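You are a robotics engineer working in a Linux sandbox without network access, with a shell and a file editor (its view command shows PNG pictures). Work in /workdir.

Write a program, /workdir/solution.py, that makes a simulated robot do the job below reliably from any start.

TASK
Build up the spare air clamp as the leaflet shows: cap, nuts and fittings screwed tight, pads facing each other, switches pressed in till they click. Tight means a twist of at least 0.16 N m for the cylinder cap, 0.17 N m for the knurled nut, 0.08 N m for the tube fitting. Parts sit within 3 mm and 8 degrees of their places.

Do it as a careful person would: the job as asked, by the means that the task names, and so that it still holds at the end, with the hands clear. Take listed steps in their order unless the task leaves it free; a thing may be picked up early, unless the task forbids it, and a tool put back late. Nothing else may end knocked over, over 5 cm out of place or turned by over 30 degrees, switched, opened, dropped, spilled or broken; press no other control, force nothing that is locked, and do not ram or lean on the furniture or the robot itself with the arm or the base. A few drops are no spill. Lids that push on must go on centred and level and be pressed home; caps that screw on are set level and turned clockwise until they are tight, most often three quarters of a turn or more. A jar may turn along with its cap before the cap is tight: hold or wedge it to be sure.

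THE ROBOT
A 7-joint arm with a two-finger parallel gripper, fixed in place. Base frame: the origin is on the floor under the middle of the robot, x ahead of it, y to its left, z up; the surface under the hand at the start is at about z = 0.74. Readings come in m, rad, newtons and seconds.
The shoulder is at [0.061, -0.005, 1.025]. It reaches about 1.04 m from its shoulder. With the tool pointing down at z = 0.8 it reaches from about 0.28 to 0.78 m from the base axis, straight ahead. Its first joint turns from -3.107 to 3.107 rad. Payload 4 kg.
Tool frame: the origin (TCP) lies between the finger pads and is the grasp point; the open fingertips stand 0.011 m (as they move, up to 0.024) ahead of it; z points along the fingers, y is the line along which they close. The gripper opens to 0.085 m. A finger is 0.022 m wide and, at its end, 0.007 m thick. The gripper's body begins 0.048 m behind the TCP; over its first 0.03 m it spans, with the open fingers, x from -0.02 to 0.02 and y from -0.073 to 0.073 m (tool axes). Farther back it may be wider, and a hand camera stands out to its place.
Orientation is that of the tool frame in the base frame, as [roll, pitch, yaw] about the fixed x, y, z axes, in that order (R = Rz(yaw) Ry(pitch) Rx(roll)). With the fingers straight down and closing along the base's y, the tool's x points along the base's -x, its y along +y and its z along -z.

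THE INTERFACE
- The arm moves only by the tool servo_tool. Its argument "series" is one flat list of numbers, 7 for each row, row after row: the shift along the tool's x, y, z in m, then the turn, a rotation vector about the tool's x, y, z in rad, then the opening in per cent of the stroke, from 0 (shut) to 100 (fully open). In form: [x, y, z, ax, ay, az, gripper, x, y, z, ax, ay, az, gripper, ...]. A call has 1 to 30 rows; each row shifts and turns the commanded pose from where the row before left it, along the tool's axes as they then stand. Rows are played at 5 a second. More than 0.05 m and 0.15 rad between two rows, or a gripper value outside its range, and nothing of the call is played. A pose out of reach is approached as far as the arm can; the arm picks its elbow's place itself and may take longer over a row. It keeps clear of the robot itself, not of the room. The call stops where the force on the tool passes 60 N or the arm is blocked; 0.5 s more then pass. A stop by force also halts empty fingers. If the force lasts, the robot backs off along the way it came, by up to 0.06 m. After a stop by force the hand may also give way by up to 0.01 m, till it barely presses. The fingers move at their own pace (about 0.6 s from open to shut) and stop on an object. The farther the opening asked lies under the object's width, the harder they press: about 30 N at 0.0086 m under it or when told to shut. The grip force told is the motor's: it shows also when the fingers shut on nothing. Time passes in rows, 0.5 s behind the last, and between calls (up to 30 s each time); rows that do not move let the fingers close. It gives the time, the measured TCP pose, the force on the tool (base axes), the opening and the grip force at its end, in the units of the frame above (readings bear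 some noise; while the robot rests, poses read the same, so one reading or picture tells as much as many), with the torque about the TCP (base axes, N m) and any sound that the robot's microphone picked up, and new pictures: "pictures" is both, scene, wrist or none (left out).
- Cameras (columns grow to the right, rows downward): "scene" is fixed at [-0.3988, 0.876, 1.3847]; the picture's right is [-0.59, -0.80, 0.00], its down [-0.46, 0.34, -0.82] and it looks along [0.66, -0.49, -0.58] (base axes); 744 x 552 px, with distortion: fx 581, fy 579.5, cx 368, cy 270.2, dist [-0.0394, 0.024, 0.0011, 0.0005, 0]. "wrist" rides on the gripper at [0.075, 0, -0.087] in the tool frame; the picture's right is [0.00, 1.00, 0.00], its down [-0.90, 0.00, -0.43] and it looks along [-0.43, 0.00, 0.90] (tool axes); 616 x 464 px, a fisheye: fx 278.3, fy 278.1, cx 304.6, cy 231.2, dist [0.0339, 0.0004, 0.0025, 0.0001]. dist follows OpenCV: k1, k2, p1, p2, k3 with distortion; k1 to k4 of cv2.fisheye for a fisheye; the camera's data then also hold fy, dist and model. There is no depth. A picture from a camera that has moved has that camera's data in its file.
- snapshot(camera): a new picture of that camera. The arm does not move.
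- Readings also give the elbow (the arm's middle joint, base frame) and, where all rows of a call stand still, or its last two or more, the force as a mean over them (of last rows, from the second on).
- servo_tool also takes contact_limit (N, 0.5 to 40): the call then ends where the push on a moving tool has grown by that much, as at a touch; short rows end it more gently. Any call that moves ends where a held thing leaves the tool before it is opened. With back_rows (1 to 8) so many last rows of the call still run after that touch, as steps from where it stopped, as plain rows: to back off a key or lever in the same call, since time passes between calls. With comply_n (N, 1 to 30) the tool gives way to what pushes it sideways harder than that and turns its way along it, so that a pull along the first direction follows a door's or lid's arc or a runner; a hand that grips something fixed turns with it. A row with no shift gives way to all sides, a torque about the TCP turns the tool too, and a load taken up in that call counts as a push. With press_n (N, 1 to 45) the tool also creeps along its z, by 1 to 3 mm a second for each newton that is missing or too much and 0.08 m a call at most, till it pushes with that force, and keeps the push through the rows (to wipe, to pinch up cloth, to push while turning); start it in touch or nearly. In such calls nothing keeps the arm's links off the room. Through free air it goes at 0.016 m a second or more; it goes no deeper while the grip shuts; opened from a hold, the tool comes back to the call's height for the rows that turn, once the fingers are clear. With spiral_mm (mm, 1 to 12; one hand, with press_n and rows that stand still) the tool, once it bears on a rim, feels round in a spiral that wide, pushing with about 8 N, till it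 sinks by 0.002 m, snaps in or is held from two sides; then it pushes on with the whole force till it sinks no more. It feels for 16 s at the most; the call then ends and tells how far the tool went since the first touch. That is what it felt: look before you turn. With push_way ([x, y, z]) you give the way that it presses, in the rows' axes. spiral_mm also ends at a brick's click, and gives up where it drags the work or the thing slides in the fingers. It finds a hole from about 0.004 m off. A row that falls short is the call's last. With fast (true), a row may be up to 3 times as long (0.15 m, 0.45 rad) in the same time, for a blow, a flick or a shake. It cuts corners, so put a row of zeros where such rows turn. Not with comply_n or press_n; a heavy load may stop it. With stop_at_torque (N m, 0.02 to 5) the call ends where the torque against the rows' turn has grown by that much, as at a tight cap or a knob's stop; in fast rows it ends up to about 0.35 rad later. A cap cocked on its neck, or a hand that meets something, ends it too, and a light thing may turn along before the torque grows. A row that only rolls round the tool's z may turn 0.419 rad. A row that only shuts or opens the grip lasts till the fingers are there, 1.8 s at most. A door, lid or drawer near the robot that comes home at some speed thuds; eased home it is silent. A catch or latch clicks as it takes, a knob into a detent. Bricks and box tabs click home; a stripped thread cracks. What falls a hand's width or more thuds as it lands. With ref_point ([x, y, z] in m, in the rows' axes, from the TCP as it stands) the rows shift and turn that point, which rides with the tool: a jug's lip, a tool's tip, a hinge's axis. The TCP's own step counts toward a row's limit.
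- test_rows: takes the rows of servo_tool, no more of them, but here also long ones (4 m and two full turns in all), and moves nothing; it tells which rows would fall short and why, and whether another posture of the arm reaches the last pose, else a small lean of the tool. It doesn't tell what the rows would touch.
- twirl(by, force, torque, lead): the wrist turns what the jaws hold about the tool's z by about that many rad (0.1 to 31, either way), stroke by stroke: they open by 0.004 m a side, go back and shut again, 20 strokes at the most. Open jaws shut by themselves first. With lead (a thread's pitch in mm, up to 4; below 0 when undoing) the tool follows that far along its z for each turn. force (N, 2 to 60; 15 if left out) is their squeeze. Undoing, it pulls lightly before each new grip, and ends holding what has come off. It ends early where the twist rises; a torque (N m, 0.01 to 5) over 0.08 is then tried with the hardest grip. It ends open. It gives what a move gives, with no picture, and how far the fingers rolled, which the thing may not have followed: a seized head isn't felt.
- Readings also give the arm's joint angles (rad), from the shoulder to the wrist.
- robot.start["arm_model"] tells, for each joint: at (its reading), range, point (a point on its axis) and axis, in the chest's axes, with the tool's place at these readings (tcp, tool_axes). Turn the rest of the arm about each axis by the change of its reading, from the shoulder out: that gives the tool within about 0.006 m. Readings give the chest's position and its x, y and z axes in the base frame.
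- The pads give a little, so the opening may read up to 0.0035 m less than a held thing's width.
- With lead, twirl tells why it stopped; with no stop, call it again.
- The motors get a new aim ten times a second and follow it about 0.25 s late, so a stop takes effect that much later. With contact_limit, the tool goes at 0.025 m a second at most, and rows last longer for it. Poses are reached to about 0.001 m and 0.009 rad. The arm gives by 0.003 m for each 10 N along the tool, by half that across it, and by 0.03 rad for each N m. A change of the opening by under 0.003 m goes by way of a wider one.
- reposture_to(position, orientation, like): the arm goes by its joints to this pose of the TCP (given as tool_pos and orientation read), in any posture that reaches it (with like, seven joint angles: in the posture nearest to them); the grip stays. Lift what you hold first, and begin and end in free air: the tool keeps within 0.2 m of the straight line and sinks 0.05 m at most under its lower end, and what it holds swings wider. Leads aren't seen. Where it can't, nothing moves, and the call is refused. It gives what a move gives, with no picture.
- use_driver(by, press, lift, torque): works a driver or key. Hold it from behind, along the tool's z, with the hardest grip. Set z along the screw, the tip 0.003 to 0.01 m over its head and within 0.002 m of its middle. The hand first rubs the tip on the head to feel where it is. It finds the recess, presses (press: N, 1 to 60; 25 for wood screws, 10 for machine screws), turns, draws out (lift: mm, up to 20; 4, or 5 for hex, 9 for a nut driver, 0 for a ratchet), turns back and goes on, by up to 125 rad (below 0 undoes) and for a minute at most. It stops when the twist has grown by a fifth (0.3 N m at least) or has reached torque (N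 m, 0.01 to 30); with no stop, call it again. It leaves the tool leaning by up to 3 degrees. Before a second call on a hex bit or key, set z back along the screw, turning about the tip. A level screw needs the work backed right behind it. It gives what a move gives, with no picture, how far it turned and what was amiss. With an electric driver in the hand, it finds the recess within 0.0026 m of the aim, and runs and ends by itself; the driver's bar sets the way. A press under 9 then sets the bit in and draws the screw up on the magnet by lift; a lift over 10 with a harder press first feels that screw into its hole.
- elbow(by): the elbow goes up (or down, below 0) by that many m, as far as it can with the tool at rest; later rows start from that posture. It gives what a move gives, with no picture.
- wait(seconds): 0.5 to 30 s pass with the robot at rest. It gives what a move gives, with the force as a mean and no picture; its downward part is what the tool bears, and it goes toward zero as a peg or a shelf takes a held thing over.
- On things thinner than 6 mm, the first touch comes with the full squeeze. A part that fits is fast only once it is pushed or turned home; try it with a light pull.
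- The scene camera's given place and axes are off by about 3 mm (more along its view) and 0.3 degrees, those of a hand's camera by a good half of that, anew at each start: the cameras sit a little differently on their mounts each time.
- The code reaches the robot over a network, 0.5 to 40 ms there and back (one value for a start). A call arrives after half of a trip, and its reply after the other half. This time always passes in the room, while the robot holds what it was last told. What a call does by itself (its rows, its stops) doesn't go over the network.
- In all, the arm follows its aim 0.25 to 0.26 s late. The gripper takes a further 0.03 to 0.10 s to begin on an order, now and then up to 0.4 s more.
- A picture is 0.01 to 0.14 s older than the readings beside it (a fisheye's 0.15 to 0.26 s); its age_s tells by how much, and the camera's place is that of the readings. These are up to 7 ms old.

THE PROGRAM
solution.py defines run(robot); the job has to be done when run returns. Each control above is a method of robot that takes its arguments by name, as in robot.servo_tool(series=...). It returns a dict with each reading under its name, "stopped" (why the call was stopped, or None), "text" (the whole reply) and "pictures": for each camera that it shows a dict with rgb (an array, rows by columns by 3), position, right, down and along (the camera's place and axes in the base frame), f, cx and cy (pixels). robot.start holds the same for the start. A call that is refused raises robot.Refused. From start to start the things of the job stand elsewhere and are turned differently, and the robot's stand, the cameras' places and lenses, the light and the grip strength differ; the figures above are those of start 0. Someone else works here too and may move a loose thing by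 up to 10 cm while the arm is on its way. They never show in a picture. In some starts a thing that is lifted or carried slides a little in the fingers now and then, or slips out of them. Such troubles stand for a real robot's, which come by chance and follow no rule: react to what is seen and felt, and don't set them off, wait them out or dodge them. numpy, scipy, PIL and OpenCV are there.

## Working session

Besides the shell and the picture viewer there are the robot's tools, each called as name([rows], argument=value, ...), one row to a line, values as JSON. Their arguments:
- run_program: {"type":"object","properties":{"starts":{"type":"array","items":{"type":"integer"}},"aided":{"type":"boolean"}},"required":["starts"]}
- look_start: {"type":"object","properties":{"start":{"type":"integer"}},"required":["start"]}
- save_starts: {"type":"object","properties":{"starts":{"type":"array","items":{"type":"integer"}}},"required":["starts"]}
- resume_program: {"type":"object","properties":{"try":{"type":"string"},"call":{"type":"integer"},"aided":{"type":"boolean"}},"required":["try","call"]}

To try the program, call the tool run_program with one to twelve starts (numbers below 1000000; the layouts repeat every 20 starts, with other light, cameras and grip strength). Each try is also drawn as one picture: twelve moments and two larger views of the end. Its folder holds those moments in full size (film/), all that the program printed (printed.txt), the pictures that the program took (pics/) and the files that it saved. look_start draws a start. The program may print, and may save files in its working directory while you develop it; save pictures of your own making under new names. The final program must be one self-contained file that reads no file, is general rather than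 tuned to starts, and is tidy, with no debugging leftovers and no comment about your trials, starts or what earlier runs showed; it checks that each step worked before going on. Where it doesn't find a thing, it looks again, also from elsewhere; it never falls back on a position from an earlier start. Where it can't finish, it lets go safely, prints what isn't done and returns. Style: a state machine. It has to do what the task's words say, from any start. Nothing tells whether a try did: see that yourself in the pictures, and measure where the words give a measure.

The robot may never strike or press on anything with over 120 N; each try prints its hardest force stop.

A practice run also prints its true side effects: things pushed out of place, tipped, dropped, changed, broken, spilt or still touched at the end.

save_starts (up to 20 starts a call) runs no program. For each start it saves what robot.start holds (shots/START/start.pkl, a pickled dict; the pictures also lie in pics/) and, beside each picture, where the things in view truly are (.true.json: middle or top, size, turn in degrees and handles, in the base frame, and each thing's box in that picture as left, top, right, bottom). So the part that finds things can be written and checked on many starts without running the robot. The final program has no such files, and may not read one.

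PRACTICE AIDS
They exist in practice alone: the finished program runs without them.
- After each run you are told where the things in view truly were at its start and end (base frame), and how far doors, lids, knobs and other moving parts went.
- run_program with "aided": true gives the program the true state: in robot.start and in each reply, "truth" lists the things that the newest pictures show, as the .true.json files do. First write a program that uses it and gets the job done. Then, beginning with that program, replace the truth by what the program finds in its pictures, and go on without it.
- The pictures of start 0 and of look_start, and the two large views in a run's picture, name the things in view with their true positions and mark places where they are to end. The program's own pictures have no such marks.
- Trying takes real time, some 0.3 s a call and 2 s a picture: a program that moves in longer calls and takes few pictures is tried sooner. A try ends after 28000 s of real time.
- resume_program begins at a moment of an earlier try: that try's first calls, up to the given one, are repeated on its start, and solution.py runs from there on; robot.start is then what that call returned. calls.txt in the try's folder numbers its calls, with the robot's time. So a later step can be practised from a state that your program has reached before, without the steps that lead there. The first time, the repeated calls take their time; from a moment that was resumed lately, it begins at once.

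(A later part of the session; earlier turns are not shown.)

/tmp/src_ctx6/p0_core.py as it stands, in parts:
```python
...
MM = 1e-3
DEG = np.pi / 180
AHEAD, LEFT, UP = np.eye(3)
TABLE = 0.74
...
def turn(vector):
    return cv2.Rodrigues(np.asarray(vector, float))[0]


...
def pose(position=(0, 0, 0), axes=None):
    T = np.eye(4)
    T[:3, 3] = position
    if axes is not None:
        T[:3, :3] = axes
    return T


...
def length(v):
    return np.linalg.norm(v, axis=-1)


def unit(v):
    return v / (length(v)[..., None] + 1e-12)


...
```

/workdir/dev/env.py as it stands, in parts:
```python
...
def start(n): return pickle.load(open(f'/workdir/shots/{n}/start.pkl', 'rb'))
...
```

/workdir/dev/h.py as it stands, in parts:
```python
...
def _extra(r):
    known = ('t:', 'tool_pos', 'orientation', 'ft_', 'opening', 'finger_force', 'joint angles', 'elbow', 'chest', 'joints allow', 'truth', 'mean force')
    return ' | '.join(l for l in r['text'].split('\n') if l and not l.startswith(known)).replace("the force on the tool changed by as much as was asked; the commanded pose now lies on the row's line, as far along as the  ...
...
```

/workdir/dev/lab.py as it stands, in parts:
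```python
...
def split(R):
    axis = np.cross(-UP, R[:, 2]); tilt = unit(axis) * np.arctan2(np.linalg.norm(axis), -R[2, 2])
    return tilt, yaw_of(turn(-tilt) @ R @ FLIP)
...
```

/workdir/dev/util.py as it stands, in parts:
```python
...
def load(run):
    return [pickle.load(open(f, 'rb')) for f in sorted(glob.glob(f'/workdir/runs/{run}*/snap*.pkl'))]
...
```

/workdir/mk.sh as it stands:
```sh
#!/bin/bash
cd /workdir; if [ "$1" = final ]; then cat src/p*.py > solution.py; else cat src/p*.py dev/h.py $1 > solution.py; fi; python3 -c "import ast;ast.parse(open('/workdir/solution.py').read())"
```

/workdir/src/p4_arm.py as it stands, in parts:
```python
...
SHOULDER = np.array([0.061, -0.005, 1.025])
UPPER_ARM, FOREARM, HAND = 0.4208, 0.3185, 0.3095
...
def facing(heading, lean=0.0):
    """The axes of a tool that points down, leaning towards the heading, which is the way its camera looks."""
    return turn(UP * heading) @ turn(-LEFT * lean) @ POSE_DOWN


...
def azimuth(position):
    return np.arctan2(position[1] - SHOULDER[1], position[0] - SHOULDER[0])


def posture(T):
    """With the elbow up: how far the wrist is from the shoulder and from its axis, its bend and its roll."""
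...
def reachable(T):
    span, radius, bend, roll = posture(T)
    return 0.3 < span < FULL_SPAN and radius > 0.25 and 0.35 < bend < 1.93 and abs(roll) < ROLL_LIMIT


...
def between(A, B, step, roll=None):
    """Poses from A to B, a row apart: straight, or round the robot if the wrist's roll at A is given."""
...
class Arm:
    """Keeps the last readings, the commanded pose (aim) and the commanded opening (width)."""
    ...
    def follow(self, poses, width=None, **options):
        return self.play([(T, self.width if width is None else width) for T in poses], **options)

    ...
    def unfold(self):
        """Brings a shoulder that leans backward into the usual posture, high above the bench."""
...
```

run_program(starts=[1,8,13,3], aided=true)

```text
start 1: the program ran to its end; ended at 4050 s after 1770 calls; force stops 0; side effects: none; picture: runs/024_start1/film.png
truly, at the start (base frame, m): brass piston middle [0.408, 0.317, 0.765], turned 167.0 degrees; piston spring middle [0.257, 0.55, 0.747], turned 90.0 degrees; clamp jaw middle [0.156, 0.628, 0.767], turned -158.0 degrees; grip pad middle [0.571, 0.401, 0.759], turned -148.0 degrees; clamp jaw middle [0.21, 0.811, 0.767], turned -79.0 degrees; grip pad middle [0.53, 0.493, 0.759], turned 107.0 degrees; cylinder cap middle [0.144, 0.73, 0.747], turned -52.0 degrees; knurled nut middle [0.267, 0.709, 0.747], turned 107.0 degrees; tube fitting middle [0.414, 0.424, 0.755], turned 36.0 degrees; reed switch middle [0.334, 0.401, 0.759], turned -45.0 degrees; knurled nut middle [0.258, 0.656, 0.747], turned 136.0 degrees; tube fitting middle [0.466, 0.468, 0.755], turned -6.0 degrees; reed switch middle [0.363, 0.373, 0.759], turned -45.0 degrees; red lead middle [0.59, 0.203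, 0.743]; grey lead middle [0.656, 0.137, 0.743]; red plug middle [0.681, 0.264, 0.746], turned -45.0 degrees
truly, at the end (base frame, m): brass piston middle [0.384, 0.578, 0.791], turned -176.0 degrees; clamp jaw middle [0.34, 0.622, 0.815], turned 135.0 degrees; grip pad middle [0.409, 0.553, 0.829], turned -46.0 degrees; clamp jaw middle [0.428, 0.534, 0.815], turned -45.0 degrees; grip pad middle [0.36, 0.602, 0.829], turned 135.0 degrees; cylinder cap middle [0.384, 0.578, 0.795], turned -74.0 degrees; knurled nut middle [0.439, 0.523, 0.803], turned 78.0 degrees; tube fitting middle [0.456, 0.412, 0.755], turned 112.0 degrees; reed switch middle [0.272, 0.396, 0.744], turned 163.0 degrees; knurled nut middle [0.329, 0.633, 0.803], turned -48.0 degrees; tube fitting middle [0.317, 0.556, 0.778], turned 70.0 degrees; reed switch middle [0.469, 0.323, 0.756], turned -52.0 degrees; red lead middle [0.59, 0.203, 0.743]; red plug middle [0.65, 0.295, 0.746], turned -45.0 degrees; red plug middle [0.681, 0.264, 0.746], turned -45.0 degrees; grey plug middle [0.716, 0.228, 0.746], turned -45.0 degrees

start 8: the program ran to its end; ended at 349 s after 165 calls; force stops 0; side effects: clamp piston is still touched; picture: runs/024_start8/film.png
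truly, at the start (base frame, m): brass piston middle [0.611, 0.458, 0.765], turned -55.0 degrees; piston spring middle [0.222, 0.353, 0.747], turned -52.0 degrees; clamp jaw middle [0.407, 0.508, 0.767], turned 1.0 degrees; grip pad middle [0.671, 0.048, 0.759], turned 53.0 degrees; clamp jaw middle [0.324, 0.445, 0.767], turned -16.0 degrees; grip pad middle [0.64, 0.374, 0.759], turned -130.0 degrees; cylinder cap middle [0.492, 0.673, 0.747], turned -123.0 degrees; knurled nut middle [0.404, 0.299, 0.747], turned -176.0 degrees; tube fitting middle [0.701, 0.271, 0.755], turned -8.0 degrees; reed switch middle [0.511, 0.153, 0.759], turned -45.0 degrees; knurled nut middle [0.528, 0.074, 0.747], turned 28.0 degrees; tube fitting middle [0.75, 0.321, 0.755], turned 140.0 degrees; reed switch middle [0.54, 0.125, 0.759], turned -45.0 degrees; contact bridge middle [0.139, 0.575, 0.755], turned -45.0 degrees; contact bridge middle [0.168, 0.603, 0.755], turned -45.0 degrees; contact bridge middle [0.196, 0.631, 0.755], turned -45.0 degrees
truly, at the end (base frame, m): brass piston middle [0.33, 0.379, 0.876], turned 22.0 degrees; piston spring middle [0.222, 0.353, 0.747], turned -52.0 degrees; clamp jaw middle [0.407, 0.508, 0.767], turned 1.0 degrees; grip pad middle [0.671, 0.048, 0.759], turned 53.0 degrees; clamp jaw middle [0.324, 0.445, 0.767], turned -16.0 degrees; grip pad middle [0.64, 0.374, 0.759], turned -130.0 degrees; cylinder cap middle [0.492, 0.673, 0.747], turned -123.0 degrees; knurled nut middle [0.404, 0.299, 0.747], turned -176.0 degrees; tube fitting middle [0.701, 0.271, 0.755], turned -8.0 degrees; reed switch middle [0.511, 0.153, 0.759], turned -45.0 degrees; knurled nut middle [0.528, 0.074, 0.747], turned 28.0 degrees; tube fitting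 middle [0.75, 0.321, 0.755], turned 140.0 degrees; reed switch middle [0.54, 0.125, 0.759], turned -45.0 degrees; contact bridge middle [0.139, 0.575, 0.755], turned -45.0 degrees; contact bridge middle [0.168, 0.603, 0.755], turned -45.0 degrees; contact bridge middle [0.196, 0.631, 0.755], turned -45.0 degrees

start 13: the program ran to its end; ended at 3706 s after 1531 calls; force stops 0; side effects: none; picture: runs/024_start13/film.png
truly, at the start (base frame, m): brass piston middle [0.155, 0.497, 0.765], turned 70.0 degrees; piston spring middle [0.344, 0.629, 0.747], turned 176.0 degrees; clamp jaw middle [-0.029, 0.586, 0.767], turned -58.0 degrees; grip pad middle [0.388, 0.442, 0.759], turned -61.0 degrees; clamp jaw middle [0.064, 0.529, 0.767], turned -74.0 degrees; grip pad middle [0.305, 0.665, 0.759], turned 120.0 degrees; cylinder cap middle [0.21, 0.676, 0.747], turned 16.0 degrees; knurled nut middle [0.435, 0.51, 0.747], turned 175.0 degrees; tube fitting middle [0.356, 0.421, 0.748], turned -135.0 degrees; reed switch middle [0.228, 0.366, 0.759], turned -45.0 degrees; knurled nut middle [0.407, 0.402, 0.747], turned 115.0 degrees; tube fitting middle [0.242, 0.289, 0.755], turned -67.0 degrees; reed switch middle [0.257, 0.337, 0.759], turned -45.0 degrees; red lead middle [0.484, 0.168, 0.743]; red plug middle [0.544, 0.259, 0.746], turned -45.0 degrees
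truly, at the end (base frame, m): brass piston middle [0.278, 0.543, 0.791], turned 51.0 degrees; clamp jaw middle [0.322, 0.499, 0.815], turned -45.0 degrees; grip pad middle [0.303, 0.518, 0.829], turned -45.0 degrees; clamp jaw middle [0.234, 0.586, 0.815], turned 135.0 degrees; grip pad middle [0.253, 0.567, 0.829], turned 135.0 degrees; cylinder cap middle [0.278, 0.542, 0.795], turned -130.0 degrees; knurled nut middle [0.223, 0.598, 0.803], turned -137.0 degrees; tube fitting middle [0.211, 0.521, 0.778], turned 60.0 degrees; reed switch middle [0.391, 0.373, 0.756], turned 52.0 degrees; knurled nut middle [0.333, 0.487, 0.803], turned 154.0 degrees; tube fitting middle [0.257, 0.476, 0.778], turned -62.0 degrees; reed switch middle [0.319, 0.556, 0.783], turned -45.0 degrees; leaflet middle [0.451, 0.735, 0.873], turned -46.0 degrees; red plug middle [0.544, 0.259, 0.746], turned -45.0 degrees

start 3: the program ran to its end; ended at 4092 s after 1857 calls; force stops 1, the hardest at 60 N; side effects: none; picture: runs/024_start3/film.png
truly, at the start (base frame, m): brass piston middle [0.496, 0.513, 0.765], turned -119.0 degrees; piston spring middle [0.423, 0.165, 0.747], turned 13.0 degrees; clamp jaw middle [0.64, 0.276, 0.767], turned -106.0 degrees; grip pad middle [0.617, 0.474, 0.759], turned -41.0 degrees; clamp jaw middle [0.605, 0.561, 0.767], turned -122.0 degrees; grip pad middle [0.348, 0.069, 0.759], turned -118.0 degrees; cylinder cap middle [0.39, 0.553, 0.747], turned 8.0 degrees; knurled nut middle [0.479, 0.132, 0.747], turned 85.0 degrees; tube fitting middle [0.353, 0.384, 0.755], turned -141.0 degrees; reed switch middle [0.37, 0.247, 0.759], turned -90.0 degrees; knurled nut middle [0.531, 0.089, 0.747], turned 42.0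 degrees; tube fitting middle [0.43, 0.397, 0.755], turned -41.0 degrees; reed switch middle [0.37, 0.207, 0.759], turned -90.0 degrees; red lead middle [0.411, -0.073, 0.743]; red plug middle [0.518, -0.051, 0.746], turned -90.0 degrees
truly, at the end (base frame, m): brass piston middle [0.53, 0.337, 0.791], turned -128.0 degrees; piston spring middle [0.532, 0.338, 0.787], turned 68.0 degrees; clamp jaw middle [0.577, 0.158, 0.757], turned 14.0 degrees; grip pad middle [0.617, 0.474, 0.759], turned -41.0 degrees; clamp jaw middle [0.605, 0.561, 0.767], turned -122.0 degrees; grip pad middle [0.348, 0.069, 0.759], turned -118.0 degrees; cylinder cap middle [0.369, 0.497, 0.747], turned -178.0 degrees; knurled nut middle [0.479, 0.132, 0.747], turned 85.0 degrees; tube fitting middle [0.345, 0.366, 0.749], turned -42.0 degrees; reed switch middle [0.37, 0.247, 0.759], turned -90.0 degrees; knurled nut middle [0.531, 0.089, 0.747], turned 42.0 degrees; tube fitting middle [0.468, 0.369, 0.781], turned -39.0 degrees; reed switch middle [0.346, 0.217, 0.743], turned -161.0 degrees; red lead middle [0.411, -0.073, 0.743]; red plug middle [0.518, -0.051, 0.746], turned -90.0 degrees; red plug middle [0.518, -0.095, 0.746], turned -90.0 degrees
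```

```bash
cd /workdir; cat > sum3.sh <<'E'
#!/bin/bash
# recovery summary
for d in /workdir/runs/${1%/}$([[ $1 == */ ]] || echo "*"); do echo "== $(basename $d)"; grep -v '^$' $d/printed.txt | python3 -c "
import sys,re
last=None
for n,l in enumerate(sys.stdin):
    l=re.sub(r' +',' ',l.rstrip()).replace('[ ','[').replace('. ',' ').replace('.]',']')
    if l.startswith(' DROP'): print('\n'+str(n),l.split(' at')[0],end='')
    elif l.startswith(' IDENT'): print(' {'+re.sub(r'IDENT .* at','',l).strip().replace('tilt ','t').replace('score ','s').replace(' | true err',' e').replace('exp ','x')+'}',end='')
    elif l.startswith(' GRASP') and ('goal' in l): print(' G('+re.sub(r'GRASP\[.*?\] ','',l).strip().replace('open ','o').replace('cost ','c').replace('goal ','>')+')',end='')
    elif l.startswith(' SEAT'): print(' OK' if 'NOT' not in l else ' NOTSEAT',end='')
    elif l.startswith(('INSPECT','GIVE')): print(' '+l.split()[0],end='')
    elif not l.startswith(' ') and not l.split()[0].isupper() and 'left the fingers' not in l: print(' <<'+l[:70]+'>>',end='')
    elif 'left the fingers' in l and 'DROP' not in last: print(' <<'+l[:9]+' LOST>>',end='')
    if not l.startswith(' t'): last=l
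print()
"; done
E
chmod +x sum3.sh; ./sum3.sh 024_start8/; grep -v '^$' runs/024_start8/printed.txt | tail -25 | cut -c1-220; ./sum3.sh 024_start13/
```

```text
== 024_start8

30  DROP piston {[142 1 12] x0.65 -> [142 2 12] t104.8 s0.51 e[0.1 -0.2 0.2] t106 cpu 22} {[123 76 106] xNone -> NONE e[-66.6 38.8 94 ] t106 cpu 21} {[113 -38 106] xNone -> NONE e[7.4 -49.2 94 ] t106 cpu 16} INSPECT NOTSEAT NOTSEAT G(g1 l7 r0 d6.0 o46 c0.9 cpu 10 >[-80 160 12] l7 t105) {[-80 160 12] x0.0 -> [-79 161 12] t104.8 s0.60 e[-0.3 0.2 0.2] t106 cpu 15} G(g2 l38 r0 d4.8 o28 c3.2 cpu 5 >[-160 200 28] l-52 t15) <<set_down: the hand did not get there>> <<set_down: the hand did not get there>> <<set_down: the hand did not get there>> <<set_down: the hand did not get there>> <<set_down: the hand did not get there>> <<set_down: the hand did not get there>> <<set_down: the hand did not get there>> <<set_down: the hand did not get there>> <<set_down: the hand did not get there>> <<set_down: the hand did not get there>> <<set_down: the hand did not get there>> <<set_down: the hand did not get there>> GIVE_UP <<give_up: the hand did not get there>> <<Not done: piston 1, spring 1, cylinder cap 1, jaw 1, jaw 2, knurled nu>>
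    t335 n2 p[-129.5  183.2  151.7] foot[-149.   204.3  126. ] e[ 0.  -0.1 -0.1] F[-0.7, 0.3, -0.8] Tz-0.02 o11.4/40.1 
SET_DOWN piston t335
    t336 n22 p[-129.5  184.6  152.4] foot[-149.1  205.8  126.7] e[-1.1  0.9  0.6] F[-0.7, 0.2, -1.9] Tz0.04 o11.4/40.1 out of reach, approached as far as the arm can: row 3 (row 3: joint 5, 7 at its end (1 is at the shou
set_down: the hand did not get there
RECOVER piston t336
    t338 n2 p[-129.5  184.6  152.4] foot[-149.   205.7  126.7] e[-1.   0.9  0.6] F[0.1, 0.6, -0.6] Tz-0.02 o11.4/39.7 
SET_DOWN piston t338
    t340 n22 p[-129.5  184.6  152.4] foot[-149.   205.7  126.8] e[-1.   0.9  0.6] F[0.0, -0.9, -1.1] Tz0.01 o11.4/40.0 out of reach, approached as far as the arm can: row 3 (row 3: joint 5, 7 at its end (1 is at the shou
set_down: the hand did not get there
RECOVER piston t340
    t342 n2 p[-129.5  184.6  152.4] foot[-149.   205.7  126.7] e[-1.   0.9  0.6] F[-0.5, 0.3, -0.9] Tz-0.02 o11.4/39.5 
SET_DOWN piston t342
    t343 n22 p[-129.7  186.   153. ] foot[-149.3  207.1  127.3] e[-2.2  1.7  1.2] F[0.2, -0.3, -1.0] Tz0.0 o11.4/39.7 out of reach, approached as far as the arm can: row 3 (row 3: joint 5, 7 at its end (1 is at the shoul
set_down: the hand did not get there
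RECOVER piston t343
    t345 n2 p[-129.7  185.8  153. ] foot[-149.3  207.   127.3] e[-2.1  1.6  1.2] F[-0.2, -0.1, -0.5] Tz0.03 o11.4/39.8 
SET_DOWN piston t345
    t346 n22 p[-129.6  186.   152.7] foot[-149.3  206.9  127. ] e[-2.1  1.8  0.9] F[-0.4, 0.4, -1.2] Tz-0.01 o11.4/39.7 out of reach, approached as far as the arm can: row 3 (row 3: joint 5, 7 at its end (1 is at the sho
set_down: the hand did not get there
RECOVER piston t346
GIVE_UP piston t346
    t347 n2 p[-129.6  185.8  152.7] foot[-149.3  206.8  127. ] e[-2.   1.7  0.9] F[-0.1, 0.4, -1.1] Tz-0.01 o11.4/39.6 
    t349 n22 p[-130.4  186.5  153.4] foot[-150.2  207.5  127.7] e[-3.1  1.6  1.6] F[-0.7, -0.9, -1.5] Tz-0.01 o11.4/39.9 out of reach, approached as far as the arm can: row 3 (row 3: joint 5, 7 at its end (1 is at the sh
give_up: the hand did not get there
Not done: piston 1, spring 1, cylinder cap 1, jaw 1, jaw 2, knurled nut 1, knurled nut 2, grip pad 1, grip pad 2, tube fitting 1, tube fitting 2, reed switch 1, reed switch 2.
== 024_start13

30  DROP piston {[-121 55 25] x0.63 -> [-120 54 25] t0.0 s0.57 e[0.7 0.2 0 ] t0 cpu 22} OK OK
134  DROP cylinder cap {[137 112 7] x0.82 -> [136 112 7] t0.0 s0.84 e[-0.5 -0.1 0 ] t0 cpu 16} OK
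220  DROP jaw {[-105 135 27] x0.5 -> [-105 135 27] t0.0 s0.50 e[-0 -0 0] t0 cpu 68} {[24 6 22] xNone -> NONE e[182.5 -0.8 -5 ] t0 cpu 62} INSPECT NOTSEAT NOTSEAT OK
309  DROP jaw {[-193 315 27] x0.53 -> [-193 314 27] t0.0 s0.51 e[-0.5 0.5 0 ] t0 cpu 56} {[21 25 52] xNone -> NONE e[40.5 -10.8 -23 ] t0 cpu 62} {[-179 307 4] xNone -> [-193 314 27] t0.0 s0.47 e[-0.4 0.4 0 ] t0 cpu 52} {[-49 -41 4] xNone -> NONE e[38.5 -106.8 -71 ] t0 cpu 53} INSPECT NOTSEAT NOTSEAT OK OK
496  DROP knurled nut {[-76 -154 12] x0.7 -> [-76 -154 12] t90.0 s0.75 e[0 0 -0.1] t90 cpu 14} G(g2 l0 r0 d6.0 o30 c0.6 cpu 17 >[-40 -240 12] l0 t90) {[-40 -240 12] x0.0 -> [-56 -240 12] t90.0 s0.69 e[-0.1 0.2 -0.1] t90 cpu 16} G(g0 l-60 r0 d4.9 o40 c2.3 cpu 3 >[-40 -240 7] l30 t0) {[-40 -240 7] x0.0 -> [-38 -241 7] t0.0 s0.77 e[-0.1 0.4 0 ] t0 cpu 15} OK {[106 46 6] x0.69 -> [106 46 6] t90.0 s0.74 e[-0.1 -0 0 ] t90 cpu 29} {[17 -122 6] x0.39 -> [15 -122 11] t78.4 s0.63 e[-0.2 -0 -0.2] t79 cpu 40} G(g3 l0 r-0 d2.0 o54 c1.1 cpu 11 >[-160 120 6] l0 t90) {[-160 120 6] x0.0 -> [-158 121 6] t90.0 s0.84 e[0.5 0 0 ] t90 cpu 25} G(g2 l-45 r0 d1.4 o56 c4.0 cpu 5 >[-160 120 19] l45 t0) {[-160 120 19] x0.0 -> [-159 120 19] t0.0 s0.73 e[0.4 0.5 0 ] t0 cpu 27}
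753  DROP grip pad {[15 -122 11] x0.72 -> [15 -122 11] t78.4 s0.66 e[-0.3 0 -0.2] t79 cpu 36} {[-155 37 6] x0.73 -> [-154 37 6] t90.0 s0.75 e[-0.1 0.5 0 ] t90 cpu 29} G(g0 l30 r0 d3.7 o56 c3.3 cpu 5 >[-160 120 19] l-60 t0) {[-160 120 19] x0.0 -> [-160 120 19] t0.0 s0.68 e[-0 0.3 0 ] t0 cpu 20} OK G(g2 l15 r3 d3.3 o56 c1.7 cpu 9 >[-0 -240 6] l3 t90) {[-0 -240 6] x0.0 -> [-0 -240 6] t90.0 s0.64 e[0.1 -0.1 0 ] t90 cpu 26} G(g2 l45 r0 d1.0 o56 c4.4 cpu 1 >[-0 -240 19] l-45 t0) {[-0 -240 19] x0.0 -> [0 -239 19] t0.0 s0.81 e[-0.2 -0 0 ] t0 cpu 28}
924  DROP grip pad {[7 -117 19] x0.76 -> [7 -117 19] t0.0 s0.75 e[0.1 -0.2 0 ] t0 cpu 40} OK {[-31 -142 8] x0.54 -> [-31 -142 8] t90.0 s0.44 e[0.4 -0.2 0.2] t90 cpu 16} INSPECT G(g0 l-60 r0 d3.1 o33 c2.4 cpu 4 >[-40 -200 15] l30 t0) {[-40 -200 15] x0.0 -> [-42 -200 15] t0.0 s0.57 e[-0.5 -0.2 0 ] t0 cpu 13}
1036  DROP tube fitting {[-46 -117 8] x0.46 -> [-46 -114 11] t101.7 s0.49 e[0.1 -0.3 1 ] t102 cpu 22} {[-244 281 4] xNone -> NONE e[-335.5 280.2 -11 ] t0 cpu 15} {[-242 232 4] xNone -> NONE e[-299.5 246.2 -11 ] t0 cpu 20} {[-166 119 100] xNone -> NONE e[-249.5 79.2 90 ] t102 cpu 22} INSPECT NOTSEAT NOTSEAT G(g0 l-60 r0 d4.2 o33 c3.0 cpu 8 >[-40 -200 15] l42 t0) {[-40 -200 15] x0.0 -> [-40 -200 15] t0.0 s0.60 e[0.1 0.3 0 ] t0 cpu 13} OK
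1190  DROP tube fitting {[-209 -132 8] x0.5 -> [-208 -133 8] t90.0 s0.51 e[-0.1 0.1 -0.8] t90 cpu 19} {[-242 280 4] xNone -> NONE e[-302.5 48.2 -34 ] t0 cpu 19} {[-170 120 94] xNone -> NONE e[-138.5 -13.8 56 ] t0 cpu 15} INSPECT NOTSEAT NOTSEAT G(g0 l30 r0 d4.5 o33 c4.6 cpu 2 >[-40 -200 15] l-60 t0) {[-40 -200 15] x0.0 -> [-39 -199 15] t0.0 s0.63 e[-0.3 0.1 0 ] t0 cpu 15} OK
1338  DROP reed switch {[-166 -2 7] x0.49 -> [-164 -1 16] t90.0 s0.59 e[-0.3 0.5 0.9] t90 cpu 21} G(g0 l38 r6 d0.5 o25 c5.2 cpu 5 >[-40 -200 16] l-53 t0) {[-40 -200 16] x0.0 -> [-40 -200 15] t179.4 s0.83 e[-0 -0.2 -0.9] t180 cpu 12} {[-40 -201 15] x0.71 -> [-40 -200 15] t179.4 s0.70 e[0 -0.1 -0.9] t180 cpu 13} {[-40 -200 15] x0.68 -> [-40 -200 15] t179.4 s0.73 e[-0 -0.1 -0.9] t180 cpu 12} {[-40 -200 15] x0.61 -> [-40 -200 15] t179.4 s0.73 e[0.1 -0.2 -0.9] t180 cpu 14} {[-40 -201 15] x0.72 -> [-40 -200 15] t179.4 s0.74 e[-0.1 -0.2 -0.9] t180 cpu 15} {[-40 -200 15] x0.67 -> [-40 -200 15] t179.4 s0.75 e[0 -0.3 -0.9] t180 cpu 17} <<skipped reed switch>> OK <<The air clamp is built up.>>
```

```bash
cd /workdir; ./sum3.sh 024_start1/ | sed 's/ cpu [0-9]*//g; s/{\[[^]]*\] /{/g'; ./sum3.sh 024_start3/ | sed 's/ cpu [0-9]*//g; s/{\[[^]]*\] /{/g'
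```

```text
== 024_start1
 OK
59  DROP spring {x0.55 -> [-92 28 7] t0.0 s0.73 e[-0.4 -0.7 0.5] t180} OK
130  DROP cylinder cap {x0.96 -> [-63 274 7] t0.0 s0.85 e[-0.1 0.2 0 ] t0} <<insert: the cylinder cap does not slide in>> OK
283  DROP jaw {x0.65 -> [-117 184 27] t0.0 s0.61 e[-0.8 -0.6 0 ] t0} OK
356  DROP jaw {xNone -> [30 176 17] t98.7 s0.62 e[-0.2 0.4 0.1] t99} G(g1 l-30 r0 d2.8 o19 c5.1 >[-120 -240 33] l40 t29) {x0.0 -> [-115 -244 27] t0.0 s0.60 e[-0.2 -0.2 0 ] t0} OK OK
543  DROP knurled nut {x0.91 -> [120 -38 7] t0.0 s0.88 e[-0.6 -0.5 0 ] t0} OK
676  DROP grip pad {x0.78 -> [41 -164 19] t0.0 s0.76 e[0 -0.3 0 ] t0} OK
749  DROP grip pad {x0.71 -> [11 -230 19] t0.0 s0.78 e[0.1 -0 0 ] t0} OK
820  DROP tube fitting {xNone -> NONE e[-449.4 136.3 -11 ] t0} {xNone -> NONE e[-285.4 64.3 79 ] t0} {xNone -> NONE e[-405.4 90.3 -11 ] t0} INSPECT NOTSEAT NOTSEAT {xNone -> NONE e[-447.4 136.3 -11 ] t0} {xNone -> NONE e[-413.4 122.3 13 ] t0} {xNone -> NONE e[328.6 -31.7 -11 ] t180} INSPECT {xNone -> NONE e[310.6 -43.7 -5 ] t180} {xNone -> NONE e[-461.4 146.3 -11 ] t0} {xNone -> NONE e[248.6 -23.7 61 ] t180} INSPECT OK {xNone -> NONE e[-302.4 50.3 -34 ] t0} {xNone -> NONE e[-136.4 -23.7 56 ] t0} {xNone -> NONE e[-238.4 -13.7 -34 ] t0} INSPECT {xNone -> NONE e[-256.4 32.3 -4 ] t0} {xNone -> NONE e[326.6 -33.7 -11 ] t180} {xNone -> NONE e[284.6 -75.7 -11 ] t180} INSPECT {xNone -> NONE e[278.6 -69.7 13 ] t180} {xNone -> NONE e[-314.4 58.3 -34 ] t0} {xNone -> NONE e[234.6 -21.7 73 ] t180} INSPECT {xNone -> NONE e[296.6 -63.7 -5 ] t180} {xNone -> NONE e[330.6 -35.7 -11 ] t180} {xNone -> NONE e[-300.4 48.3 -34 ] t0} INSPECT {xNone -> NONE e[316.6 -31.7 13 ] t180} {xNone -> [86 -427 42] t115.4 s0.37 e[290.5 -75.3 27 ] t180} {xNone -> NONE e[-262.4 34.3 -10 ] t0} INSPECT G(g0 l-38 r0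 d6.0 o33 c1.2 >[-120 -240 8] l-12 t90) <<pick: the hand did not get there>> {xNone -> NONE e[-302.4 50.3 -34 ] t0} {xNone -> NONE e[-138.4 -21.7 56 ] t0} {xNone -> NONE e[-256.4 86.3 62 ] t0} INSPECT <<skipped tube fitting>>
1335  DROP reed switch {xNone -> [-51 -5 35] t90.2 s0.75 e[-0.5 -0.7 1.3] t90} G(g1 l45 r-1 d1.7 o15 c5.4 >[-120 -240 16] l-45 t0) {x0.0 -> [-120 -240 16] t179.3 s0.91 e[-0.3 -0.2 -0.1] t180} {x0.85 -> [-120 -240 16] t179.3 s0.80 e[-0.4 -0.3 -0.1] t180} {x0.89 -> [-120 -240 16] t179.3 s0.87 e[-0.3 -0.1 -0.1] t180} {x0.81 -> [-120 -240 16] t179.3 s0.84 e[-0.1 -0.3 -0.1] t180} {x0.81 -> [-120 -240 16] t179.3 s0.78 e[-0.3 -0.1 -0.1] t180} {x0.84 -> [-120 -240 16] t179.3 s0.87 e[-0.4 -0.4 -0.1] t180} <<skipped reed switch>>
1572  DROP reed switch {x0.75 -> [-120 -241 16] t179.1 s0.80 e[-0.2 -0.5 -0.4] t180} {x0.88 -> [-120 -240 16] t179.1 s0.89 e[-0.3 -0.3 -0.4] t180} {x0.72 -> [-120 -240 16] t179.1 s0.84 e[-0.2 -0.3 -0.4] t180} {x0.85 -> [-120 -241 16] t179.1 s0.90 e[-0.1 -0.6 -0.4] t180} {x0.87 -> [-120 -240 16] t179.1 s0.77 e[-0.4 -0.4 -0.4] t180} <<skipped reed switch>> <<The air clamp is built up.>>
== 024_start3
 OK
61  DROP spring {xNone -> [-106 -191 9] t90.0 s0.43 e[0.2 -0.8 -0.2] t90} {xNone -> NONE e[118.6 192.2 55 ] t90} {xNone -> NONE e[16.6 252.2 -5 ] t90} INSPECT NOTSEAT NOTSEAT G(g0 l0 r0 d6.0 o34 c0.5 >[80 -280 9] l0 t90) {x0.0 -> [77 -280 9] t90.0 s0.39 e[0.6 -0.5 -0.2] t90} INSPECT NOTSEAT NOTSEAT G(g0 l-60 r0 d3.4 o34 c2.5 >[80 -280 7] l30 t0) {x0.0 -> [80 -279 7] t0.0 s0.50} INSPECT NOTSEAT NOTSEAT NOTSEAT OK
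238  DROP cylinder cap {x0.47 -> [-127 180 7] t180.0 s0.85 e[0.3 0 0 ] t180} G(g1 l-60 r0 d4.0 o62 c2.4 >[-160 160 23] l30 t90) <<set_down: the hand did not get there>> {x0.0 -> [-161 160 7] t180.0 s0.84 e[-0.1 -0.2 0 ] t180} G(g1 l-60 r0 d4.0 o62 c2.4 >[-160 160 23] l30 t90) <<set_down: the hand did not get there>> {x0.0 -> [-158 160 7] t180.0 s0.93 e[-0.4 0.1 0 ] t180} G(g1 l-60 r0 d4.0 o62 c2.4 >[-160 160 23] l30 t90) <<set_down: the hand did not get there>> {x0.0 -> [-160 161 7] t180.0 s0.91 e[-0 0 0] t180} G(g1 l-60 r0 d4.0 o62 c2.4 >[-160 160 23] l30 t90) <<set_down: the hand did not get there>> {x0.0 -> [-160 160 7] t180.0 s0.90 e[-0.1 -0.1 0 ] t180} G(g1 l-60 r0 d4.0 o62 c2.4 >[-160 160 23] l30 t90) <<set_down: the hand did not get there>> {x0.0 -> [-161 160 7] t180.0 s0.91 e[-0.3 0.3 0 ] t180} <<skipped cylinder cap>>
469  DROP jaw {x0.43 -> [105 -50 27] t0.0 s0.44 e[0 0.3 0 ] t0} {xNone -> NONE e[-86.4 -27.8 19 ] t0} {xNone -> NONE e[-142.4 44.2 13 ] t0} INSPECT NOTSEAT NOTSEAT <<align: the hand did not get there>> <<align: the hand did not get there>> <<align: the hand did not get there>> <<align: the hand did not get there>> <<align: the hand did not get there>> <<skipped jaw>>
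692  DROP jaw <<approach: the hand did not get there>> <<approach: the hand did not get there>> <<approach: the hand did not get there>> <<approach: the hand did not get there>> <<approach: the hand did not get there>> <<skipped jaw>>
852  DROP tube fitting {xNone -> NONE e[-65.4 60.2 85 ] t0} {xNone -> NONE e[-60.4 253.2 -5 ] t90} {xNone -> NONE e[-60.4 195.2 -5 ] t90} INSPECT NOTSEAT NOTSEAT {xNone -> NONE e[-58.4 249.2 -5 ] t90} {xNone -> NONE e[232.6 -475.8 -5 ] t0} {xNone -> NONE e[170.6 -485.8 -11 ] t0} INSPECT {xNone -> NONE e[212.6 -429.8 49 ] t0} {xNone -> NONE e[228.6 -429.8 49 ] t0} {xNone -> NONE e[226.6 -429.8 49 ] t0} INSPECT <<screw: th LOST>> {x0.3 -> [-62 32 41] t0.9 s0.56 e[-0.3 0.1 -0.2] t0} INSPECT OK {x0.41 -> [-185 28 8] t90.0 s0.44 e[0.3 -0.6 -0.8] t90} {xNone -> NONE e[-52.4 241.2 1 ] t90} {xNone -> NONE e[-36.4 135.2 31 ] t90} {xNone -> NONE e[198.6 -457.8 -37 ] t0} INSPECT <<screw: th LOST>> {x0.63 -> [-185 28 8] t90.0 s0.44 e[0.1 -0.4 -0.8] t90} {x0.31 -> [-62 32 41] t0.8 s0.57 e[-0.1 0.3 -0.5] t0} INSPECT OK <<skipped tube fitting>> <<pick: the LOST>> {x0.32 -> [-62 32 41] t0.9 s0.58 e[0 0.1 -0.3] t0} G(g0 l0 r-0 d6.0 o33 c0.4 >[-160 80 15] l1 t0) <<pick: the LOST>> {x0.31 -> [-62 32 41] t0.6 s0.61 e[-0.1 0.2 -0.3] t0} <<pick: the LOST>> {x0.33 -> [-62 32 41] t0.5 s0.56 e[-0.2 0.3 -0.2] t0} <<pick: the LOST>> {x0.31 -> [-62 32 41] t0.4 s0.54 e[0 -0.1 0 ] t0} {xNone -> NONE e[19.6 89.2 91 ] t90} {xNone -> NONE e[-62.4 251.2 -5 ] t90} INSPECT NOTSEAT NOTSEAT <<pick: the LOST>> {x0.31 -> [-62 32 41] t1.1 s0.58 e[-0.4 0.2 -0.2] t0} G(g0 l0 r-1 d6.0 o33 c0.5 >[-160 80 15] l-1 t0) <<pick: the LOST>> {xNone -> [-62 32 41] t0.9 s0.59 e[-0.2 -0.1 -0.2] t0} <<skipped tube fitting>>
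1475  DROP reed switch {x0.66 -> [-184 -121 3] t90.0 s0.67 e[-0.2 -0.8 0.4] t90} {x0.6 -> [-184 -121 3] t90.0 s0.67 e[-0.1 -0.6 0.4] t90} {x0.58 -> [-184 -121 3] t90.0 s0.63 e[-0 -0.7 0.4] t90} {x0.73 -> [-184 -121 3] t90.0 s0.64 e[0 -0.5 0.4] t90} {x0.59 -> [-184 -120 3] t90.0 s0.60 e[-0.3 0.3 0.4] t90} {x0.6 -> [-184 -121 3] t90.0 s0.61 e[-0 -0.5 0.4] t90} <<skipped reed switch>> {x0.75 -> [-184 -121 3] t90.0 s0.67 e[-0.1 -0.4 0.4] t90} {x0.55 -> [-184 -121 3] t90.0 s0.65 e[-0.1 -0.4 0.4] t90} {x0.57 -> [-184 -121 3] t90.0 s0.56 e[0 -0.5 0.4] t90} {x0.73 -> [-184 -121 3] t90.0 s0.65 e[-0.3 -0.4 0.4] t90} {x0.54 -> [-184 -120 3] t90.0 s0.64 e[-0.3 -0.2 0.4] t90} {x0.63 -> [-184 -121 3] t90.0 s0.60 e[-0.2 -0.6 0.4] t90} <<skipped reed switch>> <<The air clamp is built up.>>
```

```bash
cd /workdir; grep -v '^$' runs/024_start8/printed.txt | grep -n -m1 -B22 "set_down: the hand" | cut -c1-330; head -5 runs/024_start8/calls.txt | cut -c1-300; ls runs/024_start8 | grep -v snap; grep -v '^$' runs/024_start3/printed.txt | grep -B1 "did not get there" | grep -v "^--" | cut -c1-400 | awk 'NR<=2 || NR==11 || NR==12|| NR==13 || NR==21'
```

```text
108-EXAMINE piston t255
109-    t258 n6 p[-84.3 160.3 105.7] e[0.2 0.7 0.6] F[-0.1, 0.3, -0.8] Tz0.0 o85.0/0.0 
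110-    snap 28
111-    t261 n8 p[-174.2  240.3  104.4] e[ 0.4 -0.  -0.7] F[0.1, 0.7, -0.6] Tz0.0 o85.0/0.1 
112-    snap 29
113-    t264 n9 p[-175.    80.5  104.7] e[ 0.4  0.3 -0.4] F[-0.7, 0.0, 0.6] Tz0.02 o85.0/0.1 
114-    snap 30
115-    t269 n15 p[-79.7 154.9 104.4] e[ 0.4  0.1 -0.7] F[0.4, 0.5, -0.5] Tz0.0 o85.0/0.1 
116-    snap 31
117-  IDENT piston n4 at[-80. 160.  12.] exp 0.0 -> [-79. 161.  12.] tilt 104.8 score 0.60 | true err[-0.3  0.2  0.2] tilt 106 cpu 15
118-CHOOSE piston t270
119-  GRASP[-92. 159.  27.] g2 l38 r0 d4.8 open 28 cost 3.2 cpu 5 goal [-160.  200.   28.] l-52 t15
120-PICK piston t270
121-    t294 n20 p[-91.9 160.6 101.5] e[-0.6  1.2 -0.6] F[-0.2, 0.2, -0.1] Tz-0.01 o28.1/0.1 
122-    t297 n5 p[-91.9 160.3  56.1] e[-0.4  1.  -1. ] F[0.6, 0.3, -0.3] Tz0.04 o28.1/0.1 
123-    t298 n4 p[-92.1 159.4  37.5] e[-0.2  0.8 -0.2] F[-0.3, 0.6, 0.6] Tz-0.03 o28.1/0.1 
124-    t299 n4 p[-92.7 160.1  29.2] e[-0.9  0.9 -1.3] F[-1.1, -0.7, 0.4] Tz-0.03 o28.1/0.0 
125-    t300 n2 p[-92.  159.3  26.8] e[-0.4  0.9 -1.4] F[-0.8, 0.0, -0.5] Tz0.01 o28.1/0.0 
126-    t301 n1 p[-92.  159.3  26.9] e[-0.4  0.9 -1.3] F[0.8, -0.1, 0.8] Tz0.0 o11.4/39.5 
127-    t303 n7 p[-91.3 160.  102.6] foot[-53.8 163.   94.3] e[-0.4  1.9 -0.6] F[-0.4, 0.5, -1.6] Tz-0.04 o11.4/39.8 
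128-SET_DOWN piston t303
129-    t309 n46 p[-128.1  176.9  112.2] foot[-146.5  199.6   87.1] e[0. 0. 0.] F[0.1, 0.4, -0.8] Tz-0.05 o11.4/40.3 out of reach, approached as far as the arm can: row 27 (row 27: joint 5, 7 at its end (1 is at the shoulder); short by 0.001 m and 0.122 rad)
130:set_down: the hand did not get there
1 7.8 s servo_tool
2 8.8 s wait
3 8.8 s snapshot
4 11.3 s servo_tool
5 12.4 s wait
calls.txt
film
film.png
pics
printed.txt
progress.txt
solution.py
    t607 n26 p[-158.7  174.8  108.2] foot[-156.   166.6   97.3] e[0. 0. 0.] F[0.0, 0.9, -0.6] Tz0.02 o46.2/37.5 out of reach, approached as far as the arm can: row 21 (row 21: joint 6, 7 at its end (1 is at the shoulder); short by 0.001 m and 0.105 rad)
set_down: the hand did not get there
    t1243 n25 p[ 13.6  29.9 143.8] foot[21.5 52.5 84.8] e[0. 0. 0.] F[0.1, 0.2, -0.7] Tz0.03 o26.1/37.7 out of reach, approached as far as the arm can: row 22 (row 22: joint 7 at its end (1 is at the shoulder); short by 0.006 m and 0.14 rad)
align: the hand did not get there
    t1278 n14 p[ 29.1 -30.  143.3] foot[37.5 -8.7 85.6] e[ 0.8  0.3 -2.4] F[-1.1, -0.5, -1.1] Tz0.0 o26.4/38.3 out of reach, approached as far as the arm can: row 10 (row 10: joint 7 at its end (1 is at the shoulder); short by 0.022 m and 0.105 rad)
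    t1460 n13 p[ 72.9 216.6 131.1] e[0. 0. 0.] F[-0.4, -1.0, 0.5] Tz-0.01 o41.6/0.1 out of reach, approached as far as the arm can: row 11 (row 11: joint 7 at its end (1 is at the shoulder); short by 0.016 m and 0.052 rad)
```

```bash
cd /workdir; ls runs/024_start8/pics | head -4; python3 -c "
import json,glob
f=sorted(glob.glob('runs/024_start8/pics/*.json'))[-1]; print(f, list(json.load(open(f)).keys()))
import pickle
s=pickle.load(open('shots/8/start.pkl','rb')); print(s['arm_model'])"; awk '$2>=254 && $2<=312' runs/024_start8/calls.txt | tr '\n' ';'; echo; awk '$2>=585 && $2<=610' runs/024_start3/calls.txt | tr '\n' ';'; grep -v '^$' runs/024_start3/printed.txt | grep -n -m1 -B16 "set_down: the hand" | cut -c1-150
```

```text
000_scene.json
000_scene.png
000_wrist.json
000_wrist.png
runs/024_start8/pics/148_wrist.json ['position', 'right', 'down', 'along', 'f', 'cx', 'cy', 'fy', 'dist', 'model', 'age_s']
{'at': [1.03934, 0.26337, -0.04887, 1.61268, 0.01344, 1.26589, 2.05111], 'range': [[-3.05433, 3.05433], [-2.19911, 2.19911], [-3.05433, 3.05433], [0.03491, 2.53073], [-3.05433, 3.05433], [-2.04204, 2.04204], [-3.05433, 3.05433]], 'point': [[0.06, 0.0, -0.1284], [0.0646, -0.0027, 0.0], [0.0979, 0.0412, 0.2031], [0.12, 0.0914, 0.4063], [0.2062, 0.2707, 0.3439], [0.2527, 0.3604, 0.3121], [0.2526, 0.3605, 0.1446]], 'axis': [[0.0, 0.0, 1.0], [-0.8621, 0.5067, 0.0], [-0.1319, -0.2244, -0.9655], [-0.8849, 0.4655, 0.0127], [-0.4407, -0.846, 0.3001], [-0.8869, 0.462, 0.0], [-0.0001, 0.0, 1.0]], 'slides': [False, False, False, False, False, False, False], 'tcp': [0.2526, 0.3605, 0.0026], 'tool_axes': [[-1.0, -0.0001, -0.0001], [-0.0001, 1.0, 0.0], [0.0001, 0.0, -1.0]]}
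110 255.4 s servo_tool;111 257.5 s servo_tool;112 258.5 s wait;113 258.6 s snapshot;114 260.7 s servo_tool;115 261.7 s wait;116 261.7 s snapshot;117 264.1 s servo_tool;118 265.1 s wait;119 265.1 s snapshot;120 268.7 s servo_tool;121 269.7 s wait;122 269.7 s snapshot;123 294.4 s servo_tool;124 296.7 s servo_tool;125 298.0 s servo_tool;126 299.3 s servo_tool;127 300.2 s servo_tool;128 301.3 s servo_tool;129 303.2 s servo_tool;130 309.3 s servo_tool;131 310.3 s wait;132 311.8 s servo_tool;
257 592.7 s servo_tool;258 595.0 s servo_tool;259 596.6 s servo_tool;260 597.9 s servo_tool;261 598.8 s servo_tool;262 600.5 s servo_tool;263 602.4 s servo_tool;264 607.3 s servo_tool;265 608.3 s wait;266 609.4 s servo_tool;267-    t552 n6 p[-140.4  162.5   99.4] e[ 1.7 -2.   0. ] F[0.0, -0.6, 0.3] Tz-0.02 o85.1/0.1 out of reach, approached as far as the arm can: row 4 (r
268-    t558 n27 p[-126.7  185.   102.2] e[ 1.5 -1.   2.2] F[-0.4, -0.2, -1.0] Tz-0.02 o85.1/0.2 
269-    snap 56
270-  IDENT cylinder cap n9 at[-128.  181.    7.] exp 0.47 -> [-127.  180.    7.] tilt 180.0 score 0.85 | true err[0.3 0.  0. ] tilt 180 cpu 17
271-CHOOSE cylinder cap t559
272-  GRASP[-137.  186.   22.] g1 l-60 r0 d4.0 open 62 cost 2.4 cpu 13 goal [-160.  160.   23.] l30 t90
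273-PICK cylinder cap t559
274-    t593 n18 p[-135.   186.1   98.9] e[ 2.  -0.4  2.1] F[0.0, 0.6, -0.4] Tz0.02 o62.6/0.1 
275-    t595 n5 p[-136.5  186.8   54.6] e[0.5 0.3 2.8] F[-0.5, 0.5, 1.8] Tz0.01 o62.6/0.2 
276-    t597 n5 p[-134.9  184.9   30.8] e[ 2.3 -1.4  1. ] F[-0.5, 0.8, 0.3] Tz-0.02 o62.6/0.1 
277-    t598 n4 p[-137.5  188.1   24.3] e[1.2 0.7 0.7] F[0.2, -1.0, 0.4] Tz-0.03 o62.6/0.1 
278-    t599 n2 p[-136.8  185.9   22.2] e[ 1.5 -0.4  1.2] F[0.9, -0.5, 1.2] Tz-0.02 o62.6/0.1 
279-    t600 n1 p[-136.9  185.9   22.2] e[ 1.4 -0.4  1.2] F[-0.1, 0.2, 0.4] Tz-0.01 o46.2/37.5 
280-    t602 n7 p[-135.7  187.8   97.1] foot[-126.7  181.1   88.9] e[2.6 1.5 1.1] F[0.5, -1.0, 0.1] Tz-0.02 o46.2/37.4 
281-SET_DOWN cylinder cap t602
282-    t607 n26 p[-158.7  174.8  108.2] foot[-156.   166.6   97.3] e[0. 0. 0.] F[0.0, 0.9, -0.6] Tz0.02 o46.2/37.5 out of reach, approached as far as
283:set_down: the hand did not get there
```

```bash
cd /workdir; cat > dev/e10.py <<'E'


# ---- practice: how the arm follows strongly leaning poses in free air
def model(T):
    wrist = T[:3, 3] - HAND * T[:3, 2] - SHOULDER
    span, radius = length(wrist), length(wrist[:2])
    cosine = (span ** 2 + FOREARM ** 2 - UPPER_ARM ** 2) / (2 * span * FOREARM)
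    slope = np.arctan2(wrist[2], radius) - np.arccos(np.clip(cosine, -1, 1))
    forearm = np.array([*(np.cos(slope) * wrist[:2] / radius), np.sin(slope)])
    hinge = unit(np.cross(forearm, T[:3, 2])); side = unit(np.cross(UP, wrist))
    return np.arctan2(np.cross(side, hinge) @ forearm, side @ hinge), *posture(T)[2:], span, radius
def run(robot):
    np.set_printoptions(precision=2, suppress=True, linewidth=250)
    Arm.play = _play
    arm = Arm(robot); arm.unfold(); rng = np.random.default_rng(int(abs(arm.aim[0, 3]) * 1e4)); log = []
    for n in range(40):
        while True:
            az = rng.uniform(-0.3, 0.3) + azimuth(arm.aim[:3, 3]) * 0.5 + 0.3; r = rng.uniform(0.36, 0.52)
            lean = rng.choice([0, -60, -50, 30, 45, -40]) * DEG
            B = pose(SHOULDER * (1, 1, 0) + turn(UP * az) @ (r, 0, TABLE + 0.15), facing(rng.uniform(-np.pi, np.pi), lean))
            if reachable(B): break
        path = between(arm.aim, B, 40 * MM, arm.roll); t0 = arm.reply['t']; ok = True
        print(f'MOVE {n} lean {lean / DEG:.0f} rows {len(path)} model', np.array(model(B)))
        for i in range(0, len(path), 4):
            t = arm.reply['t']; ok = arm.follow(path[i:i + 4]); r = arm.reply
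            print(f"   dt{r['t'] - t:.1f} q{np.array(r['joint angles'])} m{np.array(model(arm.aim))} el{np.array(r['elbow'])} {_extra(r)[:150]}")
            log.append((n, arm.aim, arm.tool, r['joint angles'], r['elbow'], r['t'] - t, r['text']))
            if not ok: break
    pickle.dump(log, open('log.pkl', 'wb')); print('\n' * 3000)
E
./mk.sh dev/e10.py
```

```text
(no output)
```

run_program(starts=[8,3], aided=true)

```text
start 8: the program ran to its end; ended at 275 s after 212 calls; force stops 0; side effects: none; picture: runs/025_start8/film.png
truly, at the start (base frame, m): brass piston middle [0.611, 0.458, 0.765], turned -55.0 degrees; piston spring middle [0.222, 0.353, 0.747], turned -52.0 degrees; clamp jaw middle [0.407, 0.508, 0.767], turned 1.0 degrees; grip pad middle [0.671, 0.048, 0.759], turned 53.0 degrees; clamp jaw middle [0.324, 0.445, 0.767], turned -16.0 degrees; grip pad middle [0.64, 0.374, 0.759], turned -130.0 degrees; cylinder cap middle [0.492, 0.673, 0.747], turned -123.0 degrees; knurled nut middle [0.404, 0.299, 0.747], turned -176.0 degrees; tube fitting middle [0.701, 0.271, 0.755], turned -8.0 degrees; reed switch middle [0.511, 0.153, 0.759], turned -45.0 degrees; knurled nut middle [0.528, 0.074, 0.747], turned 28.0 degrees; tube fitting middle [0.75, 0.321, 0.755], turned 140.0 degrees; reed switch middle [0.54, 0.125, 0.759], turned -45.0 degrees; contact bridge middle [0.139, 0.575, 0.755], turned -45.0 degrees; contact bridge middle [0.168, 0.603, 0.755], turned -45.0 degrees; contact bridge middle [0.196, 0.631, 0.755], turned -45.0 degrees
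truly, at the end (base frame, m): brass piston middle [0.611, 0.458, 0.765], turned -55.0 degrees; piston spring middle [0.222, 0.353, 0.747], turned -52.0 degrees; clamp jaw middle [0.407, 0.508, 0.767], turned 1.0 degrees; grip pad middle [0.671, 0.048, 0.759], turned 53.0 degrees; clamp jaw middle [0.324, 0.445, 0.767], turned -16.0 degrees; grip pad middle [0.64, 0.374, 0.759], turned -130.0 degrees; cylinder cap middle [0.492, 0.673, 0.747], turned -123.0 degrees; knurled nut middle [0.404, 0.299, 0.747], turned -176.0 degrees; tube fitting middle [0.701, 0.271, 0.755], turned -8.0 degrees; reed switch middle [0.511, 0.153, 0.759], turned -45.0 degrees; knurled nut middle [0.528, 0.074, 0.747], turned 28.0 degrees; tube fitting middle [0.75, 0.321, 0.755], turned 140.0 degrees; reed switch middle [0.54, 0.125, 0.759], turned -45.0 degrees; contact bridge middle [0.139, 0.575, 0.755], turned -45.0 degrees

start 3: the program ran to its end; ended at 284 s after 215 calls; force stops 0; side effects: none; picture: runs/025_start3/film.png
truly, at the start (base frame, m): brass piston middle [0.496, 0.513, 0.765], turned -119.0 degrees; piston spring middle [0.423, 0.165, 0.747], turned 13.0 degrees; clamp jaw middle [0.64, 0.276, 0.767], turned -106.0 degrees; grip pad middle [0.617, 0.474, 0.759], turned -41.0 degrees; clamp jaw middle [0.605, 0.561, 0.767], turned -122.0 degrees; grip pad middle [0.348, 0.069, 0.759], turned -118.0 degrees; cylinder cap middle [0.39, 0.553, 0.747], turned 8.0 degrees; knurled nut middle [0.479, 0.132, 0.747], turned 85.0 degrees; tube fitting middle [0.353, 0.384, 0.755], turned -141.0 degrees; reed switch middle [0.37, 0.247, 0.759], turned -90.0 degrees; knurled nut middle [0.531, 0.089, 0.747], turned 42.0 degrees; tube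 fitting middle [0.43, 0.397, 0.755], turned -41.0 degrees; reed switch middle [0.37, 0.207, 0.759], turned -90.0 degrees; red lead middle [0.411, -0.073, 0.743]; red plug middle [0.518, -0.051, 0.746], turned -90.0 degrees
truly, at the end (base frame, m): brass piston middle [0.496, 0.513, 0.765], turned -119.0 degrees; piston spring middle [0.423, 0.165, 0.747], turned 13.0 degrees; clamp jaw middle [0.64, 0.276, 0.767], turned -106.0 degrees; grip pad middle [0.617, 0.474, 0.759], turned -41.0 degrees; clamp jaw middle [0.605, 0.561, 0.767], turned -122.0 degrees; grip pad middle [0.348, 0.069, 0.759], turned -118.0 degrees; cylinder cap middle [0.39, 0.553, 0.747], turned 8.0 degrees; knurled nut middle [0.479, 0.132, 0.747], turned 85.0 degrees; tube fitting middle [0.353, 0.384, 0.755], turned -141.0 degrees; reed switch middle [0.37, 0.247, 0.759], turned -90.0 degrees; knurled nut middle [0.531, 0.089, 0.747], turned 42.0 degrees; tube fitting middle [0.43, 0.397, 0.755], turned -41.0 degrees; reed switch middle [0.37, 0.207, 0.759], turned -90.0 degrees; red plug middle [0.518, -0.051, 0.746], turned -90.0 degrees; red lead middle [0.411, -0.073, 0.743]; red plug middle [0.518, -0.095, 0.746], turned -90.0 degrees
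```

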